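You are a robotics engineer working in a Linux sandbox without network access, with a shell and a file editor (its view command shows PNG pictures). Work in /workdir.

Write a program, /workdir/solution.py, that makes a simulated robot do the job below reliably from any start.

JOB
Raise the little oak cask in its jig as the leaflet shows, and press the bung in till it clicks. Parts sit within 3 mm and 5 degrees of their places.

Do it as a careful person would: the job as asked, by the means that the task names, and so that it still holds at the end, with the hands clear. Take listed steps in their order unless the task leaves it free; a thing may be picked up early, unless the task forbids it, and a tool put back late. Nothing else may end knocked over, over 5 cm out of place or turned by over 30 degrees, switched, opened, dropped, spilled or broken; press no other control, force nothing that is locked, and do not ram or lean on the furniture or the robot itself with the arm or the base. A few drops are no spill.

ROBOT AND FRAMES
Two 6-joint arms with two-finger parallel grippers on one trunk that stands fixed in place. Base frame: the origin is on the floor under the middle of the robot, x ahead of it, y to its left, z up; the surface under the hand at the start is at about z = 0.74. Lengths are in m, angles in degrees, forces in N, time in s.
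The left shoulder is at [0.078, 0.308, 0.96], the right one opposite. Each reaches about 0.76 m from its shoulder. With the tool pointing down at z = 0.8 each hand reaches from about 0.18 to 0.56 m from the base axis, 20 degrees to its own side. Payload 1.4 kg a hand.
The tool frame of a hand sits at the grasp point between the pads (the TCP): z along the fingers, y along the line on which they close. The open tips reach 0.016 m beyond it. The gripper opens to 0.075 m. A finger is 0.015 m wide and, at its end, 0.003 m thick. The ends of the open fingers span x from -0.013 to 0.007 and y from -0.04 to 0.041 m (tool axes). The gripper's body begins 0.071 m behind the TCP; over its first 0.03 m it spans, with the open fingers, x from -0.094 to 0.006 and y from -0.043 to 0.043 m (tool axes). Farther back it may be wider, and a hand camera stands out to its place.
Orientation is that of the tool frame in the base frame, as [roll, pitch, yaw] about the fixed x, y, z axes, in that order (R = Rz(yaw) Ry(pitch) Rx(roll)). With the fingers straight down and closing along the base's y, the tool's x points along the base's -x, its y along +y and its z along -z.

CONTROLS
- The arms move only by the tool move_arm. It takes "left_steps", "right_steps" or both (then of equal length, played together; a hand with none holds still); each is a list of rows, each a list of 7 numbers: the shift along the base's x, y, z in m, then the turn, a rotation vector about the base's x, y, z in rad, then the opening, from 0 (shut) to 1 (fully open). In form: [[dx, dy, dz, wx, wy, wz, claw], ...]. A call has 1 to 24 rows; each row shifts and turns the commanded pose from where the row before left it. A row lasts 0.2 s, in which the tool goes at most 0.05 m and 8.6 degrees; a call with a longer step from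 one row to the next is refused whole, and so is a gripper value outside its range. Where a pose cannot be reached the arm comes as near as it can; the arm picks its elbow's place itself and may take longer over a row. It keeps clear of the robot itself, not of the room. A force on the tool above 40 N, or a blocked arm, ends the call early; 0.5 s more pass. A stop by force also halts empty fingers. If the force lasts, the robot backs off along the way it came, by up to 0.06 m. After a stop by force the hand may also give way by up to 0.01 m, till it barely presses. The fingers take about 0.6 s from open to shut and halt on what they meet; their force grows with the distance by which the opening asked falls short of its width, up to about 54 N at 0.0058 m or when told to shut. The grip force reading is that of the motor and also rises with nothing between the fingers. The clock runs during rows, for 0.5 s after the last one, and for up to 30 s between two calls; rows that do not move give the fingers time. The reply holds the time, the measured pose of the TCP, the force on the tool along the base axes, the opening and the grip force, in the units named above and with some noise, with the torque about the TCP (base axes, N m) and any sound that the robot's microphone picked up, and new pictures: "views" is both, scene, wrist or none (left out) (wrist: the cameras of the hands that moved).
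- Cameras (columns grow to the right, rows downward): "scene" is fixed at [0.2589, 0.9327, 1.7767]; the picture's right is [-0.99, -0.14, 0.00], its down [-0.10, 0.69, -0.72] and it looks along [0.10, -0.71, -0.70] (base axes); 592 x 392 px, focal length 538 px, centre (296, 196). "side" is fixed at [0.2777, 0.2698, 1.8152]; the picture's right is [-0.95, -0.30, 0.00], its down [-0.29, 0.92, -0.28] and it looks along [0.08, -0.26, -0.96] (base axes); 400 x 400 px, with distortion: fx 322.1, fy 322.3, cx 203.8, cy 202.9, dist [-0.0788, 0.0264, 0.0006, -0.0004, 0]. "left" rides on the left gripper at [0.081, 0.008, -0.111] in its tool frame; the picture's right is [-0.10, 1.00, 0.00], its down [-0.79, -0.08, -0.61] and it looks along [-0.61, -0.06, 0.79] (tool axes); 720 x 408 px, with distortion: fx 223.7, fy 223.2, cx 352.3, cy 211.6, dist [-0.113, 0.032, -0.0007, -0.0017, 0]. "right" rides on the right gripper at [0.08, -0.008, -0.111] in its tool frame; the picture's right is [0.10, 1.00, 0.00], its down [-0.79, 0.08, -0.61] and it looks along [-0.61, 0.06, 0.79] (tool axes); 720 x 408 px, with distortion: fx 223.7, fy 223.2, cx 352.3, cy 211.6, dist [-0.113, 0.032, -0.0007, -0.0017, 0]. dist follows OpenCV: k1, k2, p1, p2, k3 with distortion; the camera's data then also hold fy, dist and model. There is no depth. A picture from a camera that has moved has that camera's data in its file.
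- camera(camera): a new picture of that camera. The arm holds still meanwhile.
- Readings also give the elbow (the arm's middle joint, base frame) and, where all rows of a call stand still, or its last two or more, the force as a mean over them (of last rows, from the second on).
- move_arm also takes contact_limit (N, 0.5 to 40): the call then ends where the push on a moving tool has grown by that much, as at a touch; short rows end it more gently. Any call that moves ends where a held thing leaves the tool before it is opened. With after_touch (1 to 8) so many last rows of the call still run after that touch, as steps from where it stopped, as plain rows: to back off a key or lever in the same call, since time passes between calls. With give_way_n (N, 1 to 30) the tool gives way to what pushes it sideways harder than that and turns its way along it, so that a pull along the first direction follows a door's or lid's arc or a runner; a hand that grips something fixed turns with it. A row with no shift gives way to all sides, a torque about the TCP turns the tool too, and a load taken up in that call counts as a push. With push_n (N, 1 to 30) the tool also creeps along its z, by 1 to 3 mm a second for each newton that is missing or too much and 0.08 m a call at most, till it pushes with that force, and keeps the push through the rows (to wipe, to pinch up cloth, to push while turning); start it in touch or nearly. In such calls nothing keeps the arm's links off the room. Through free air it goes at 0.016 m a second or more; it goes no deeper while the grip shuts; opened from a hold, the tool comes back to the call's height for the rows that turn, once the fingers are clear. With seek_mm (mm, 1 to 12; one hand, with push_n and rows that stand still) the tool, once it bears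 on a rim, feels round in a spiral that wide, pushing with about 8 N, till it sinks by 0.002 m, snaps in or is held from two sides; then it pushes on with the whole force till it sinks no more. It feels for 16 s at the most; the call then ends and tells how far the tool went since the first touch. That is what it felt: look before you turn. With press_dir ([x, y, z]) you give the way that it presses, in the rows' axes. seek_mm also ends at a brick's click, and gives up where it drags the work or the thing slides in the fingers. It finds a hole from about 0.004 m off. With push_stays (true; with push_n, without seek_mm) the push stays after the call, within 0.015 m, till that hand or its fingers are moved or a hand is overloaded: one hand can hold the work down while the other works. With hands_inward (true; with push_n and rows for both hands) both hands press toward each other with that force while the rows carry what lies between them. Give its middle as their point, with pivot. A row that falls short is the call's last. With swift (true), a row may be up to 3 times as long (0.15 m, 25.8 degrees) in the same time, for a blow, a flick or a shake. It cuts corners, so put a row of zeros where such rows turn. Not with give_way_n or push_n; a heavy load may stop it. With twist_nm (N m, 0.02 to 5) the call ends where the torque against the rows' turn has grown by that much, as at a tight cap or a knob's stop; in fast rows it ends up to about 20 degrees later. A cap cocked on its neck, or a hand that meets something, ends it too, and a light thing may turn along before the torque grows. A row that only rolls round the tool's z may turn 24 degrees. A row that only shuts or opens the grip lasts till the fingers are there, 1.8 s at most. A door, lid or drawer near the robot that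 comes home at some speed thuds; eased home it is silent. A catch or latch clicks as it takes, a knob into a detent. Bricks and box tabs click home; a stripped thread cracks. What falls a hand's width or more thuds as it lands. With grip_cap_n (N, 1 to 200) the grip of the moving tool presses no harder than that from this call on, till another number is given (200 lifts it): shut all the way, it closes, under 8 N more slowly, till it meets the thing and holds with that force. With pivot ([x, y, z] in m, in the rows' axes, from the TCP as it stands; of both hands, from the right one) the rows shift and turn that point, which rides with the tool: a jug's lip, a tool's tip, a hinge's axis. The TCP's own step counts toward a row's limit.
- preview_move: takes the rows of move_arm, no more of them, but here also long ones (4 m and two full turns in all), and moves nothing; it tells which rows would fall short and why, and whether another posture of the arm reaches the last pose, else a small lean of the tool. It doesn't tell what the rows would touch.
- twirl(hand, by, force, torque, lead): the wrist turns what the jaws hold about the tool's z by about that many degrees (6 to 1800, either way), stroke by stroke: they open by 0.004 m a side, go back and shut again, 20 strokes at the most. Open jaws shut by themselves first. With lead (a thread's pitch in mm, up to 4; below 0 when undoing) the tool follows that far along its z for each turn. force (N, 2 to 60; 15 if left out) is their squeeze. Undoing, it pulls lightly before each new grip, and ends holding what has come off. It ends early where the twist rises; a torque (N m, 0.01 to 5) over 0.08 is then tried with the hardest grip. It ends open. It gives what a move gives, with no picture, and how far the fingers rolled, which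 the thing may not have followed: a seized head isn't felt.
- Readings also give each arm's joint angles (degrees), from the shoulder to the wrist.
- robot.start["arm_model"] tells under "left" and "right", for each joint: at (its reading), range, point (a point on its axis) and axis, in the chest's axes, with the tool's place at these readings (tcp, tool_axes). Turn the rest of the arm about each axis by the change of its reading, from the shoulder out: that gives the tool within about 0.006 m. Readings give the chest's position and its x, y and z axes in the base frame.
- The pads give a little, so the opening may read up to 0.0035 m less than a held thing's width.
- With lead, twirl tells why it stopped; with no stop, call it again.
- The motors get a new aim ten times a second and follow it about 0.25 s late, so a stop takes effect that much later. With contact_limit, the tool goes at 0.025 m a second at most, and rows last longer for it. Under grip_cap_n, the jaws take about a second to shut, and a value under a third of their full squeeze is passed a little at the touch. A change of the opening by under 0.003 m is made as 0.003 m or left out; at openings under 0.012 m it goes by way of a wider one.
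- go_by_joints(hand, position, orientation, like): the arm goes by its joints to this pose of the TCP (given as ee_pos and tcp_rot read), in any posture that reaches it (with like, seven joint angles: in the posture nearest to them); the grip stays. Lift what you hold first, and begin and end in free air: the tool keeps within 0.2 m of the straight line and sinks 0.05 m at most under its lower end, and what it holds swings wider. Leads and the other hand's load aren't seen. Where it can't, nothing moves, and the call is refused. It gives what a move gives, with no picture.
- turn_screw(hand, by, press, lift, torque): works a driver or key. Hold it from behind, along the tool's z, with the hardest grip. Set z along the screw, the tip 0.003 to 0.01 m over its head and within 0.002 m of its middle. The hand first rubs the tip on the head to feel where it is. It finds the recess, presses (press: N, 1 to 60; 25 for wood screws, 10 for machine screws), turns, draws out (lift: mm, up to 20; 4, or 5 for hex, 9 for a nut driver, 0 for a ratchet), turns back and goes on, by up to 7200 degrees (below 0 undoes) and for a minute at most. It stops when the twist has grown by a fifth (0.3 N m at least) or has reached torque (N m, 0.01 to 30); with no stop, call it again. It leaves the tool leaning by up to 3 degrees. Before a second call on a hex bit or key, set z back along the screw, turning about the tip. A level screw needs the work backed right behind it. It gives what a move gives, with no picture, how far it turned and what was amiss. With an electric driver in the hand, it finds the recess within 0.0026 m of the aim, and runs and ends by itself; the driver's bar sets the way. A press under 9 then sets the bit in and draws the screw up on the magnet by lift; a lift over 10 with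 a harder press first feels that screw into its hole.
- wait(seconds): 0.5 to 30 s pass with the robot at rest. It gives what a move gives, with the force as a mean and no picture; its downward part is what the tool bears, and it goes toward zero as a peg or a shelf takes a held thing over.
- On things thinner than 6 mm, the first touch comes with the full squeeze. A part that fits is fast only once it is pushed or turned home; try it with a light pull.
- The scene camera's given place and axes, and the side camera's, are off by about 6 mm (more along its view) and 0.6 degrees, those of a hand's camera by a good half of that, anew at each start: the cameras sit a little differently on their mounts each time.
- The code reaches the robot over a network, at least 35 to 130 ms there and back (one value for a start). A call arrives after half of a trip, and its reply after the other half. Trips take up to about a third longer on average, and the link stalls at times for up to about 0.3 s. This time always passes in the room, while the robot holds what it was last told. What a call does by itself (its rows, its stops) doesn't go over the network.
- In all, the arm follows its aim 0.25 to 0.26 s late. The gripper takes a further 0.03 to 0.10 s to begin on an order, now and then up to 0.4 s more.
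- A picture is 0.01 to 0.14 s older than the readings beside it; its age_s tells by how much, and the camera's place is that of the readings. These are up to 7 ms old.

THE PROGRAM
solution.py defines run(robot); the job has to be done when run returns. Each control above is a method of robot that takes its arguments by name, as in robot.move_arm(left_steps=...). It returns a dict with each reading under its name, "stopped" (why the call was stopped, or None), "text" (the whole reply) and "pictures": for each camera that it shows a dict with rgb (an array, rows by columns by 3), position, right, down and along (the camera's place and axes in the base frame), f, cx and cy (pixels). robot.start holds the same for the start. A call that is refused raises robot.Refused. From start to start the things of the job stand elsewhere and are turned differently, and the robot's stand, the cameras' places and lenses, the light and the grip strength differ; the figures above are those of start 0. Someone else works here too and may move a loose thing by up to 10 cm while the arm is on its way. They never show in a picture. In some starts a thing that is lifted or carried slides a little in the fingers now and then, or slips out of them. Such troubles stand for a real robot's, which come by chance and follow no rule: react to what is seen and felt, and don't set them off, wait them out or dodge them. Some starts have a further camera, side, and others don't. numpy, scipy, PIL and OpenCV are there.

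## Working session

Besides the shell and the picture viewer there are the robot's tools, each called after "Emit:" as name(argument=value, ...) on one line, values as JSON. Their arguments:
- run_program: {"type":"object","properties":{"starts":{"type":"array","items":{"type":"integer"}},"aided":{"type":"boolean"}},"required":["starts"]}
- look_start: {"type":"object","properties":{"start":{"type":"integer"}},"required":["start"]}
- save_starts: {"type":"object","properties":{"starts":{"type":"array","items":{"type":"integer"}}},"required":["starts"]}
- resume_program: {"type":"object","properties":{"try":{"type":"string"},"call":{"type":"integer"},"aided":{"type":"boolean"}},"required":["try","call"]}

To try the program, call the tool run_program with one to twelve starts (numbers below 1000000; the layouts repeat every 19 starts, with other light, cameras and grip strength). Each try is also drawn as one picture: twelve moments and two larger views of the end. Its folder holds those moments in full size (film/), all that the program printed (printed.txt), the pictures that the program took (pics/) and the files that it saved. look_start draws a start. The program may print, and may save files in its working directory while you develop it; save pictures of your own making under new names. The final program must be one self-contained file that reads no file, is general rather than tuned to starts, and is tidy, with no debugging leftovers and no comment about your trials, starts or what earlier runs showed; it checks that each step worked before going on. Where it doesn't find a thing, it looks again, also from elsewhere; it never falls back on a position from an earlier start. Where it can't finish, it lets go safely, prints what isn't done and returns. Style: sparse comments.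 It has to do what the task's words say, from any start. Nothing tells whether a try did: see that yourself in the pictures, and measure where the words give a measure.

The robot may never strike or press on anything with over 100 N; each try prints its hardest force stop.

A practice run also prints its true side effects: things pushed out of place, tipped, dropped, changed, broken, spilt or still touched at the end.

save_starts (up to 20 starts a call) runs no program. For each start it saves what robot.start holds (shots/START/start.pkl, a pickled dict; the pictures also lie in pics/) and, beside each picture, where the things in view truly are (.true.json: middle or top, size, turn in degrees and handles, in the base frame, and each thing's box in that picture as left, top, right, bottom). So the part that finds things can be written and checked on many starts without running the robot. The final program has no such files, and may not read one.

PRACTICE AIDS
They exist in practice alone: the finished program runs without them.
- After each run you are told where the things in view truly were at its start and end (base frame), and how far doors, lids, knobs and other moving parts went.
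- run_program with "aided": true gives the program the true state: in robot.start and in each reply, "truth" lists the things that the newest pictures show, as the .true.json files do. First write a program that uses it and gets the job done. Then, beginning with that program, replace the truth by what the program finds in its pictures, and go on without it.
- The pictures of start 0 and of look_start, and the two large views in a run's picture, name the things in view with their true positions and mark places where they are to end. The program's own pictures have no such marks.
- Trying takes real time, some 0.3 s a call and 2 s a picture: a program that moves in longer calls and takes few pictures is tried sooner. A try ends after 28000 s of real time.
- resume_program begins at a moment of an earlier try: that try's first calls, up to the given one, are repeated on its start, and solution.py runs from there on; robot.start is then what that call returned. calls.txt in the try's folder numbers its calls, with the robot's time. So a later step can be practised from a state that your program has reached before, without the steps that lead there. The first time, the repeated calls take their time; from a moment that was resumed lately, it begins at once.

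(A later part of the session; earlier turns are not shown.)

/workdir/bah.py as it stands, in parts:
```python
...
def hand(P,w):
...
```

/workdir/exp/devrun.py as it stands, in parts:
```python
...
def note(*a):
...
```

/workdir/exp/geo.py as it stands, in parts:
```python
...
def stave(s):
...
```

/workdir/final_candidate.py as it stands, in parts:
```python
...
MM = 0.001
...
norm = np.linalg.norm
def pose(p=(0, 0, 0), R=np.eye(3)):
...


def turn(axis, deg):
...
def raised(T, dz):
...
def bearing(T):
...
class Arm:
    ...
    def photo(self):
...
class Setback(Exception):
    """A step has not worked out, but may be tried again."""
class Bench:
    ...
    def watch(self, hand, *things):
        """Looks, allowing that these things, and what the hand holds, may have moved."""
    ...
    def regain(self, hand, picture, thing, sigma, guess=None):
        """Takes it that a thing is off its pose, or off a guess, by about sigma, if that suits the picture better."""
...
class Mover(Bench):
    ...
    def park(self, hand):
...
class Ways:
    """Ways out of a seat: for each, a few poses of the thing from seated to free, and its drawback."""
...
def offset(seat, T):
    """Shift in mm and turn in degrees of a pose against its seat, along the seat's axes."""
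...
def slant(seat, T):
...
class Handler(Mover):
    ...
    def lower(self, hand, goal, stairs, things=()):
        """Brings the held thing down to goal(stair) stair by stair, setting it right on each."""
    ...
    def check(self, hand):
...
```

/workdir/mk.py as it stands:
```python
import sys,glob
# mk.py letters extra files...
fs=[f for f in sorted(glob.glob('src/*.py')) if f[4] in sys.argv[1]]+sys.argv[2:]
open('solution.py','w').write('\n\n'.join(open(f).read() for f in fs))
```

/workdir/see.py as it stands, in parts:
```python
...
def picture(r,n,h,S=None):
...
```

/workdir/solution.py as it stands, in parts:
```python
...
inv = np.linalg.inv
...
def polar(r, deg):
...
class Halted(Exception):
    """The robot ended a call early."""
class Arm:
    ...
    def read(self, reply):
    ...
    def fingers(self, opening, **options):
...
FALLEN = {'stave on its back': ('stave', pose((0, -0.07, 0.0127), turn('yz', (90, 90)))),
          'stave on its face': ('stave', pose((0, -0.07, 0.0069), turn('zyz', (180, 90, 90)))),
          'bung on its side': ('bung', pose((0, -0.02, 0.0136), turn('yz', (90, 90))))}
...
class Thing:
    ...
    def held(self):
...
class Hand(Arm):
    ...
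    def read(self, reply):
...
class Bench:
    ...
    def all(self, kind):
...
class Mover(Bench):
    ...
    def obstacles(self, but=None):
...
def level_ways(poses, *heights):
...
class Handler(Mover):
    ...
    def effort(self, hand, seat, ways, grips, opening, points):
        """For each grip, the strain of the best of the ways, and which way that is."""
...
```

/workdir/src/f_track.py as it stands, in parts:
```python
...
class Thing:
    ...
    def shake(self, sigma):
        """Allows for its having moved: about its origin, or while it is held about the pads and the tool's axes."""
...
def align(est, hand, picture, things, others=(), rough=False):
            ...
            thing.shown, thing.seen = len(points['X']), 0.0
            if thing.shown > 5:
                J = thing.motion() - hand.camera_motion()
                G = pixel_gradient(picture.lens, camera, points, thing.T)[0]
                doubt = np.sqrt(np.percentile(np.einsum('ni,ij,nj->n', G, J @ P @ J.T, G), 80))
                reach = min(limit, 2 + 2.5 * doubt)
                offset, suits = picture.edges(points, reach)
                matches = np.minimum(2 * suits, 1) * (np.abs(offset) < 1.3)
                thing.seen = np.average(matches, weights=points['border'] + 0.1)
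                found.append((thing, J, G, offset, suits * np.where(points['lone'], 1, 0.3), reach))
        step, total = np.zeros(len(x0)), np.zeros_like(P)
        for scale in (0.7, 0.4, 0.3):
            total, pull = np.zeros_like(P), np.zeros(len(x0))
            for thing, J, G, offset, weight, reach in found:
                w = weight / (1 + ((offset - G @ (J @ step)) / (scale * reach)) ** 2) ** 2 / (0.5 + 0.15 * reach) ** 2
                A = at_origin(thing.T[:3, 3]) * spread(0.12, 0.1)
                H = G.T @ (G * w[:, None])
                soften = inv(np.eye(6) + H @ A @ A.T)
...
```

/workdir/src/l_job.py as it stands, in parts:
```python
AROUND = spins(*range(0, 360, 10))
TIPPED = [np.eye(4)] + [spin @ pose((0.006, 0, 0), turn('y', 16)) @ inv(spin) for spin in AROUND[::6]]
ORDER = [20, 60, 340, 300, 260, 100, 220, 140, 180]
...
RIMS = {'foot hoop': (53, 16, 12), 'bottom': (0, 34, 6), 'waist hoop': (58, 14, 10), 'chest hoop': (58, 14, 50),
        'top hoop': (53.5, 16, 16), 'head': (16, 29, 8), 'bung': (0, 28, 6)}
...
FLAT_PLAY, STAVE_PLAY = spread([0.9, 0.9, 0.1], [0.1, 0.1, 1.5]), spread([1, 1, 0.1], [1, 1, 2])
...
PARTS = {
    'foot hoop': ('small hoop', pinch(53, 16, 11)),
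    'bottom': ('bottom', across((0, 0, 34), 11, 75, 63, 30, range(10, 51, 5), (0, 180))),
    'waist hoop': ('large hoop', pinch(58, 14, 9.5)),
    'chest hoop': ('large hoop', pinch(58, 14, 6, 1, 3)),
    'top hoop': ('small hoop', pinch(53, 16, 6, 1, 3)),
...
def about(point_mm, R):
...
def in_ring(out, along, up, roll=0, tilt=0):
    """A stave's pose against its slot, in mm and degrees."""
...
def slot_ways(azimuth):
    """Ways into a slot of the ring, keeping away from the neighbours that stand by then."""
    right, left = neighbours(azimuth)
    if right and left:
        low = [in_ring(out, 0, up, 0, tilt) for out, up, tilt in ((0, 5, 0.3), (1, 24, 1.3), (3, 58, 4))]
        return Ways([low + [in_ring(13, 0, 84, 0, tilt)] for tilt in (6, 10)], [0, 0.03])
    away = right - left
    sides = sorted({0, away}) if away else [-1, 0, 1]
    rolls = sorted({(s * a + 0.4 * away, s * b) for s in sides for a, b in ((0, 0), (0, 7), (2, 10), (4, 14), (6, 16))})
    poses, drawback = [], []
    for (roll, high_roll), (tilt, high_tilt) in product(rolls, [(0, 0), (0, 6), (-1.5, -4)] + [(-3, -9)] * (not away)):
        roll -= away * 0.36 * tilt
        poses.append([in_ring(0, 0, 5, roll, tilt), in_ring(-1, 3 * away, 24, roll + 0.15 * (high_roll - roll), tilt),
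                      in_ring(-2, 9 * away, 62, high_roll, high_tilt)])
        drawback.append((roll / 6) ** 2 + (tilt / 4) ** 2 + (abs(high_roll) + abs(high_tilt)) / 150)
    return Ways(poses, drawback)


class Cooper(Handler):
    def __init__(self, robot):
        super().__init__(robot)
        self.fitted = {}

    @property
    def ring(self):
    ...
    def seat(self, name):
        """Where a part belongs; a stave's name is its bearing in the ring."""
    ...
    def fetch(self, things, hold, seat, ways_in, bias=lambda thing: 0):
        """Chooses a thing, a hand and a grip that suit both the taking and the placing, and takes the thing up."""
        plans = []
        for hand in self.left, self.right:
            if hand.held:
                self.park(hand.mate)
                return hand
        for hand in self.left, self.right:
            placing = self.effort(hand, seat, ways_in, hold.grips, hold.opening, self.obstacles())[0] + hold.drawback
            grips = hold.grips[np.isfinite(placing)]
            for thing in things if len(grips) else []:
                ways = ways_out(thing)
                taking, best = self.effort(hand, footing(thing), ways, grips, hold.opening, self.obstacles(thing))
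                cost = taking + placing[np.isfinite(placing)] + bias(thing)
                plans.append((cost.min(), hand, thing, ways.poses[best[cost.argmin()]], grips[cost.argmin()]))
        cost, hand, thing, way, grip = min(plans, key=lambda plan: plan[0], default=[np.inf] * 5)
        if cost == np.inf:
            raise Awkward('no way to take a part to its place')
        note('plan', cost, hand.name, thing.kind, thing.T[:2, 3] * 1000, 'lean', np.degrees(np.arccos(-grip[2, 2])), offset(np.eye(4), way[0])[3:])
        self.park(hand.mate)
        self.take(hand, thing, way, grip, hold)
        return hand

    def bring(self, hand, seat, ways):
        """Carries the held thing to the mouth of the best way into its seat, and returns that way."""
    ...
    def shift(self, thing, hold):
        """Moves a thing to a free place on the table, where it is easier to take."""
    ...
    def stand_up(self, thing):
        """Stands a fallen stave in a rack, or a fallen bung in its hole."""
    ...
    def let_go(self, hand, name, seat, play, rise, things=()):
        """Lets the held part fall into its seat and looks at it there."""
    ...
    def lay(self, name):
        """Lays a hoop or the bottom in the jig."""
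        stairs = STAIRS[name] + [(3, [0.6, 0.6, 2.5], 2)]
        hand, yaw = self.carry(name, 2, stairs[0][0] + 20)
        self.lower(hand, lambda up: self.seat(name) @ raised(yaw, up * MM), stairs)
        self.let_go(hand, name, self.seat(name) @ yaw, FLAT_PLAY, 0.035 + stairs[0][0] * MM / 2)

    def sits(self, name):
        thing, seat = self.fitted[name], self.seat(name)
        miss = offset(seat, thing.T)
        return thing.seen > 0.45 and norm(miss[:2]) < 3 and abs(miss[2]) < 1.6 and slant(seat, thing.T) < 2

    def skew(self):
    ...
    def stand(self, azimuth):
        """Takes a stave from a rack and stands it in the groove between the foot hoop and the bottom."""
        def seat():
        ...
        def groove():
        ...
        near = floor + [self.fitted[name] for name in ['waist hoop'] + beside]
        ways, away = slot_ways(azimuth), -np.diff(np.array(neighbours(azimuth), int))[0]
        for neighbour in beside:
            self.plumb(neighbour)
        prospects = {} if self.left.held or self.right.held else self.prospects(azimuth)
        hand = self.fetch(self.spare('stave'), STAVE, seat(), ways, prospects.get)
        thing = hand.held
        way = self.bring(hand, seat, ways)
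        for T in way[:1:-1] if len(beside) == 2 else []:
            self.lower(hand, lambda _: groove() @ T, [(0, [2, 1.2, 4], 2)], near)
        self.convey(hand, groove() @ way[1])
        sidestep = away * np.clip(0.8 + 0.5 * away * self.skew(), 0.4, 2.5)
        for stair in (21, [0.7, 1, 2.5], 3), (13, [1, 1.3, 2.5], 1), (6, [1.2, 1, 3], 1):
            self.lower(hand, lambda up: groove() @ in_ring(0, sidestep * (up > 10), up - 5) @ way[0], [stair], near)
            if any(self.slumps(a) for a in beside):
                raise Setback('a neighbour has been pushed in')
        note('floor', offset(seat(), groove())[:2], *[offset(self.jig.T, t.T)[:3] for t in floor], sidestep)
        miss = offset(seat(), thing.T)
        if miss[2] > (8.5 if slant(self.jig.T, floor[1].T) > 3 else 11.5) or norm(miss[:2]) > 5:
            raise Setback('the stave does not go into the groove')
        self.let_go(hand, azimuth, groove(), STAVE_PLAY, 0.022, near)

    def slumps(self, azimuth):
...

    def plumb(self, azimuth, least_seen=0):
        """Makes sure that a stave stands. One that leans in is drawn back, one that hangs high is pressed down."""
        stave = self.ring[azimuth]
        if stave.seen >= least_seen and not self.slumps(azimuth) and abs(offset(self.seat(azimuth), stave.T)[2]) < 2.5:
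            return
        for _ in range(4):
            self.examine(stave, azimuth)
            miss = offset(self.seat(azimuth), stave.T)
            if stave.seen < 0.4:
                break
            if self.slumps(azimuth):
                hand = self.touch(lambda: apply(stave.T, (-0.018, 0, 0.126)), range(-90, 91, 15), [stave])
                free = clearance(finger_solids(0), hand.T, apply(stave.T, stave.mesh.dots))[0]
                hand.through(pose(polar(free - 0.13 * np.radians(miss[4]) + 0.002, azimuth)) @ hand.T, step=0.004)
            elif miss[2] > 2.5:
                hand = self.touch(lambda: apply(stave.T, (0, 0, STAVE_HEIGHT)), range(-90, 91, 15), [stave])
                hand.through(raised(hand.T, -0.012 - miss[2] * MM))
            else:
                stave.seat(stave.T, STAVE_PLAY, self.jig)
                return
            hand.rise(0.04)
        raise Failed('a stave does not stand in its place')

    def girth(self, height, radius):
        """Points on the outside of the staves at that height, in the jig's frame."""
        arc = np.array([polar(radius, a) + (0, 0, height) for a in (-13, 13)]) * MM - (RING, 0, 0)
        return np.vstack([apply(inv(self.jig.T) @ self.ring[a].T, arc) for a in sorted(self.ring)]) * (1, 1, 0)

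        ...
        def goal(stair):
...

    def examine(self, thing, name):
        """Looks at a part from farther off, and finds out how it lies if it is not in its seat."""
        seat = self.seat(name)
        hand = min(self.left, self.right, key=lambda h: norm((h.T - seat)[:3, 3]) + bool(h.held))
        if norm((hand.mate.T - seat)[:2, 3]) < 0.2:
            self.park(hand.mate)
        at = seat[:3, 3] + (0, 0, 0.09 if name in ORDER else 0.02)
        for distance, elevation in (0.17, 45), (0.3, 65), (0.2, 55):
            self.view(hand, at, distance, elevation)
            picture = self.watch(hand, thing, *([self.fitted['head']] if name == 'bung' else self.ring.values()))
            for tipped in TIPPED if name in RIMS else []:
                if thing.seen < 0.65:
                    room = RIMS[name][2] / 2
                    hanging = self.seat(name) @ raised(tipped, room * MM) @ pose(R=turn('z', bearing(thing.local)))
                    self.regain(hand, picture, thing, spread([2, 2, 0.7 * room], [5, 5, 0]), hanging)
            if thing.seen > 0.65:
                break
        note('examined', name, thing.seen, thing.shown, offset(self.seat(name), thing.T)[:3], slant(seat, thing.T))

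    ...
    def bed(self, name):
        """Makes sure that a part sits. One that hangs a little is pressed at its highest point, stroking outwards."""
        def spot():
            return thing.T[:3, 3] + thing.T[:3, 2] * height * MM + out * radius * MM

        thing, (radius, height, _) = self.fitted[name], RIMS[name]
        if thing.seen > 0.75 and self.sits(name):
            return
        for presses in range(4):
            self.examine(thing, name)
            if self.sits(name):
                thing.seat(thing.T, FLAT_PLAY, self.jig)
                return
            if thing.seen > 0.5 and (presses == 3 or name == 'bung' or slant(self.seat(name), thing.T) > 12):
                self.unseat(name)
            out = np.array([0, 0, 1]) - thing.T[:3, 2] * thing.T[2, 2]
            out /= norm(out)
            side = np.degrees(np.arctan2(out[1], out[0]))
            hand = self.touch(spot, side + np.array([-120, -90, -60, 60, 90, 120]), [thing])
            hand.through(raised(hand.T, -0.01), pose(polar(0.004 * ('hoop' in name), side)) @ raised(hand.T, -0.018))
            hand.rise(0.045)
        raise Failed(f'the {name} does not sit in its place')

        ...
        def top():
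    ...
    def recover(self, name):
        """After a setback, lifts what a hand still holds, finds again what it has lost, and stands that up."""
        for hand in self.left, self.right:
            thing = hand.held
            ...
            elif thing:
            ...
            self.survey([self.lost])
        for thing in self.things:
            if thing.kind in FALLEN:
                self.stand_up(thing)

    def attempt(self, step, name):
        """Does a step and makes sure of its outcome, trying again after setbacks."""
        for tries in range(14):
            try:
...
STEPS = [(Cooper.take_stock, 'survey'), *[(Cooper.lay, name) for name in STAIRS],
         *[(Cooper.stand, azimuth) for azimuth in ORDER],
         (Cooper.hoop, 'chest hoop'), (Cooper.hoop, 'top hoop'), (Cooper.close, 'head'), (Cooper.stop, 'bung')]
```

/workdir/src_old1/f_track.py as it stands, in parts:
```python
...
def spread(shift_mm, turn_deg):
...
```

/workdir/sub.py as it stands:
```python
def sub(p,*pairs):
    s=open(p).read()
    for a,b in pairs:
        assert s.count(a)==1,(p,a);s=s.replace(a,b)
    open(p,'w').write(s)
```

```bash
cd /workdir && grep -c "pushed in" runs/0[234]*/notes.txt | grep -v ":0"; cat > e1.py <<'EOF'
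from sub import sub
sub('src/f_track.py',
("""                thing.seen = np.average(matches, weights=points['border'] + 0.1)
""","""                thing.seen, top = np.average(matches, weights=points['border'] + 0.1), points['X'][:, 2] > 0.138
                if thing.kind == 'stave' and isinstance(thing.carrier, Thing) and top.sum() > 5:
                    # In the ring, its neighbours' edges may pass for its sides, but not for its top.
                    thing.seen = min(thing.seen, matches[top].mean() + 0.25)
"""))
sub('src/l_job.py',
("""        return Ways([low + [in_ring(13, 0, 84, 0, tilt)] for tilt in (6, 10)], [0, 0.03])
""","""        return Ways([low + [in_ring(out, 0, 84, 0, tilt) for out in (13, 22)] for tilt in (6, 10)], [0, 0.03])
"""),
("""        self.fitted = {}
""","""        self.fitted, self.pushed = {}, []
"""),
("""                self.park(hand.mate)
                return hand
""","""                self.park(hand.mate)
                self.check(hand)
                return hand
"""),
("""        self.let_go(hand, name, self.seat(name) @ yaw, FLAT_PLAY, 0.035 + stairs[0][0] * MM / 2)
""","""        self.let_go(hand, name, self.seat(name) @ yaw, FLAT_PLAY, 0.035 + stairs[0][0] * MM / 2)
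        if name == 'waist hoop':
            # It may have tipped off one of its narrow ledges.
            self.fitted[name].shake(spread(0.5, 1.5))
            self.watch(hand, self.fitted[name])
"""),
("""        miss = offset(seat, thing.T)
        return thing.seen > 0.45 and norm(miss[:2]) < 3 and abs(miss[2]) < 1.6 and slant(seat, thing.T) < 2
""","""        miss, level = offset(seat, thing.T), slant(seat, thing.T) < (1.1 if name == 'waist hoop' else 2)
        return thing.seen > 0.45 and norm(miss[:2]) < 3 and abs(miss[2]) < 1.6 and level
"""),
("""        for T in way[:1:-1] if len(beside) == 2 else []:
            self.lower(hand, lambda _: groove() @ T, [(0, [2, 1.2, 4], 2)], near)
""","""        shy = np.clip(2.5 * sum(np.sign(azimuth - a) for a in self.pushed if a in beside), -5, 5)
        for T in way[:1:-1] if len(beside) == 2 else []:
            self.lower(hand, lambda _: groove() @ in_ring(0, shy, 0) @ T, [(0, [2, 1.2, 4], 2)], near)
            self.mind(hand, beside)
"""),
("""            if any(self.slumps(a) for a in beside):
                raise Setback('a neighbour has been pushed in')
""","""            self.mind(hand, beside)
"""),
("""    def plumb(self, azimuth, least_seen=0):
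""","""    def mind(self, hand, beside):
        \"\"\"Makes sure that the neighbours of the held stave still stand.\"\"\"
        for azimuth in beside:
            if len(beside) == 2 and self.ring[azimuth].seen < 0.5:
                self.ponder(hand, hand.photo(), self.ring[azimuth], azimuth)
            note('mind', azimuth, self.ring[azimuth].seen, offset(self.seat(azimuth), self.ring[azimuth].T))
            if self.slumps(azimuth):
                self.pushed.append(azimuth)
                raise Setback('a neighbour has been pushed in')

    def plumb(self, azimuth, least_seen=0):
"""),
("""            if stave.seen < 0.4:
""","""            if stave.seen < 0.45:
"""),
("""    def girth(self, height, radius):
""","""    def review(self, _):
        \"\"\"Looks into the closed ring to see that every stave stands.\"\"\"
        self.examine(self.ring[ORDER[-1]], ORDER[-1])
        note('review', np.array([100 * t.seen for t in self.ring.values()]))
        for azimuth in ORDER:
            self.plumb(azimuth, 0.6)

    def girth(self, height, radius):
"""),
("""    def examine(self, thing, name):
""","""    def ponder(self, hand, picture, thing, name):
        \"\"\"Tries how else a part may lean in its seat, till that suits the picture.\"\"\"
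        if name in ORDER:
            sigma, leans = spread([1.5, 1.5, 2], [3, 3, 5]), [about((0, 0, 8), turn('y', -a)) for a in (0, 7, 14, 21)]
        else:
            room, spin = RIMS[name][2] / 2, pose(R=turn('z', bearing(thing.local)))
            sigma, leans = spread([2, 2, 0.7 * room], [5, 5, 0]), [raised(T, room * MM) @ spin for T in TIPPED]
        for T in leans:
            if thing.seen < 0.65:
                self.regain(hand, picture, thing, sigma, self.seat(name) @ T)

    def examine(self, thing, name):
"""),
("""            for tipped in TIPPED if name in RIMS else []:
                if thing.seen < 0.65:
                    room = RIMS[name][2] / 2
                    hanging = self.seat(name) @ raised(tipped, room * MM) @ pose(R=turn('z', bearing(thing.local)))
                    self.regain(hand, picture, thing, spread([2, 2, 0.7 * room], [5, 5, 0]), hanging)
""","""            self.ponder(hand, picture, thing, name)
"""),
("""            if thing.seen > 0.5 and (presses == 3 or name == 'bung' or slant(self.seat(name), thing.T) > 12):
""","""            sunk = name == 'waist hoop' and offset(self.seat(name), thing.T)[2] < 0.5
            if thing.seen > 0.5 and (presses == 3 or name == 'bung' or sunk or slant(self.seat(name), thing.T) > 12):
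"""),
("""         *[(Cooper.stand, azimuth) for azimuth in ORDER],
""","""         *[(Cooper.stand, azimuth) for azimuth in ORDER], (Cooper.review, 'check of the ring'),
"""),
)
EOF
python3 e1.py
sed -n '/def bed/,/def close/p' src/l_job.py
```

```text
    def bed(self, name):
        """Makes sure that a part sits. One that hangs a little is pressed at its highest point, stroking outwards."""
        def spot():
            return thing.T[:3, 3] + thing.T[:3, 2] * height * MM + out * radius * MM

        thing, (radius, height, _) = self.fitted[name], RIMS[name]
        if thing.seen > 0.75 and self.sits(name):
            return
        for presses in range(4):
            self.examine(thing, name)
            if self.sits(name):
                thing.seat(thing.T, FLAT_PLAY, self.jig)
                return
            sunk = name == 'waist hoop' and offset(self.seat(name), thing.T)[2] < 0.5
            if thing.seen > 0.5 and (presses == 3 or name == 'bung' or sunk or slant(self.seat(name), thing.T) > 12):
                self.unseat(name)
            out = np.array([0, 0, 1]) - thing.T[:3, 2] * thing.T[2, 2]
            out /= norm(out)
            side = np.degrees(np.arctan2(out[1], out[0]))
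            hand = self.touch(spot, side + np.array([-120, -90, -60, 60, 90, 120]), [thing])
            hand.through(raised(hand.T, -0.01), pose(polar(0.004 * ('hoop' in name), side)) @ raised(hand.T, -0.018))
            hand.rise(0.045)
        raise Failed(f'the {name} does not sit in its place')

    def close(self, name):
```

```bash
cd /workdir && cat > e2.py <<'EOF'
from sub import sub
sub('src/l_job.py',
("""        for thing in self.things:
            if thing.kind in FALLEN:
                self.stand_up(thing)
""","""        for thing in self.things:
            if thing.kind in FALLEN:
                self.stand_up(thing)
        for head, hoop in product(self.spare('head'), self.spare('large hoop')):
            if norm((head.T - hoop.T)[:3, 3]) < 0.012:
                self.shift(head, PARTS['head'][1])
"""))
EOF
python3 e2.py
cat > exp/waist.py <<'EOF'
# practice only: the waist hoop is dropped round the head, or set down beside its seat
STEPS=[STEPS[0],STEPS[3]];WDONE=[];WRNG=[None];ONLY=[]
_lower=Cooper.lower;_spare=Cooper.spare
def lower(self,hand,goal,stairs,things=()):
    if WRNG[0] is None: WRNG[0]=np.random.default_rng(int(abs(self.left.robot.start['left_ee_pos'][0])*1e4))
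    rng=WRNG[0]
    if hand.held.kind=='large hoop' and not WDONE:
        WDONE.append(1)
        if rng.uniform()<.45:
            head=self.all('head')[0];G=pose(head.T[:3,3]+polar(2*MM,rng.uniform(0,360)));ways=level_ways(G@AROUND,22,30,50)
            if np.isfinite(self.effort(hand,np.eye(4),ways,inv(hand.held.local)[None],.02,self.obstacles())[0]):
                ONLY.extend(_spare(self,'large hoop'));way=self.bring(hand,lambda:np.eye(4),ways)
                _lower(self,hand,lambda T:T,[(way[1],[1,1,2],2),(way[0],[1,1,2],1)]);note('inject nest')
                hand.fingers(hand.hold.opening);hand.lost=True;raise Halted('injected drop')
        d=polar(rng.uniform(2,3.5)*MM,rng.uniform(0,360));note('inject aside',d*1000)
        return _lower(self,hand,lambda u:pose(d*(u<10)-(0,0,.003*(u<10)))@goal(u),stairs,things)
    _lower(self,hand,goal,stairs,things)
def spare(self,kind): return [t for t in _spare(self,kind) if t not in ONLY]
Cooper.lower=lower;Cooper.spare=spare
EOF
python3 mk.py abcdefghijklmnopq exp/devrun.py exp/waist.py; python3 -c "import ast;ast.parse(open('solution.py').read())"
```

```text
(no output)
```

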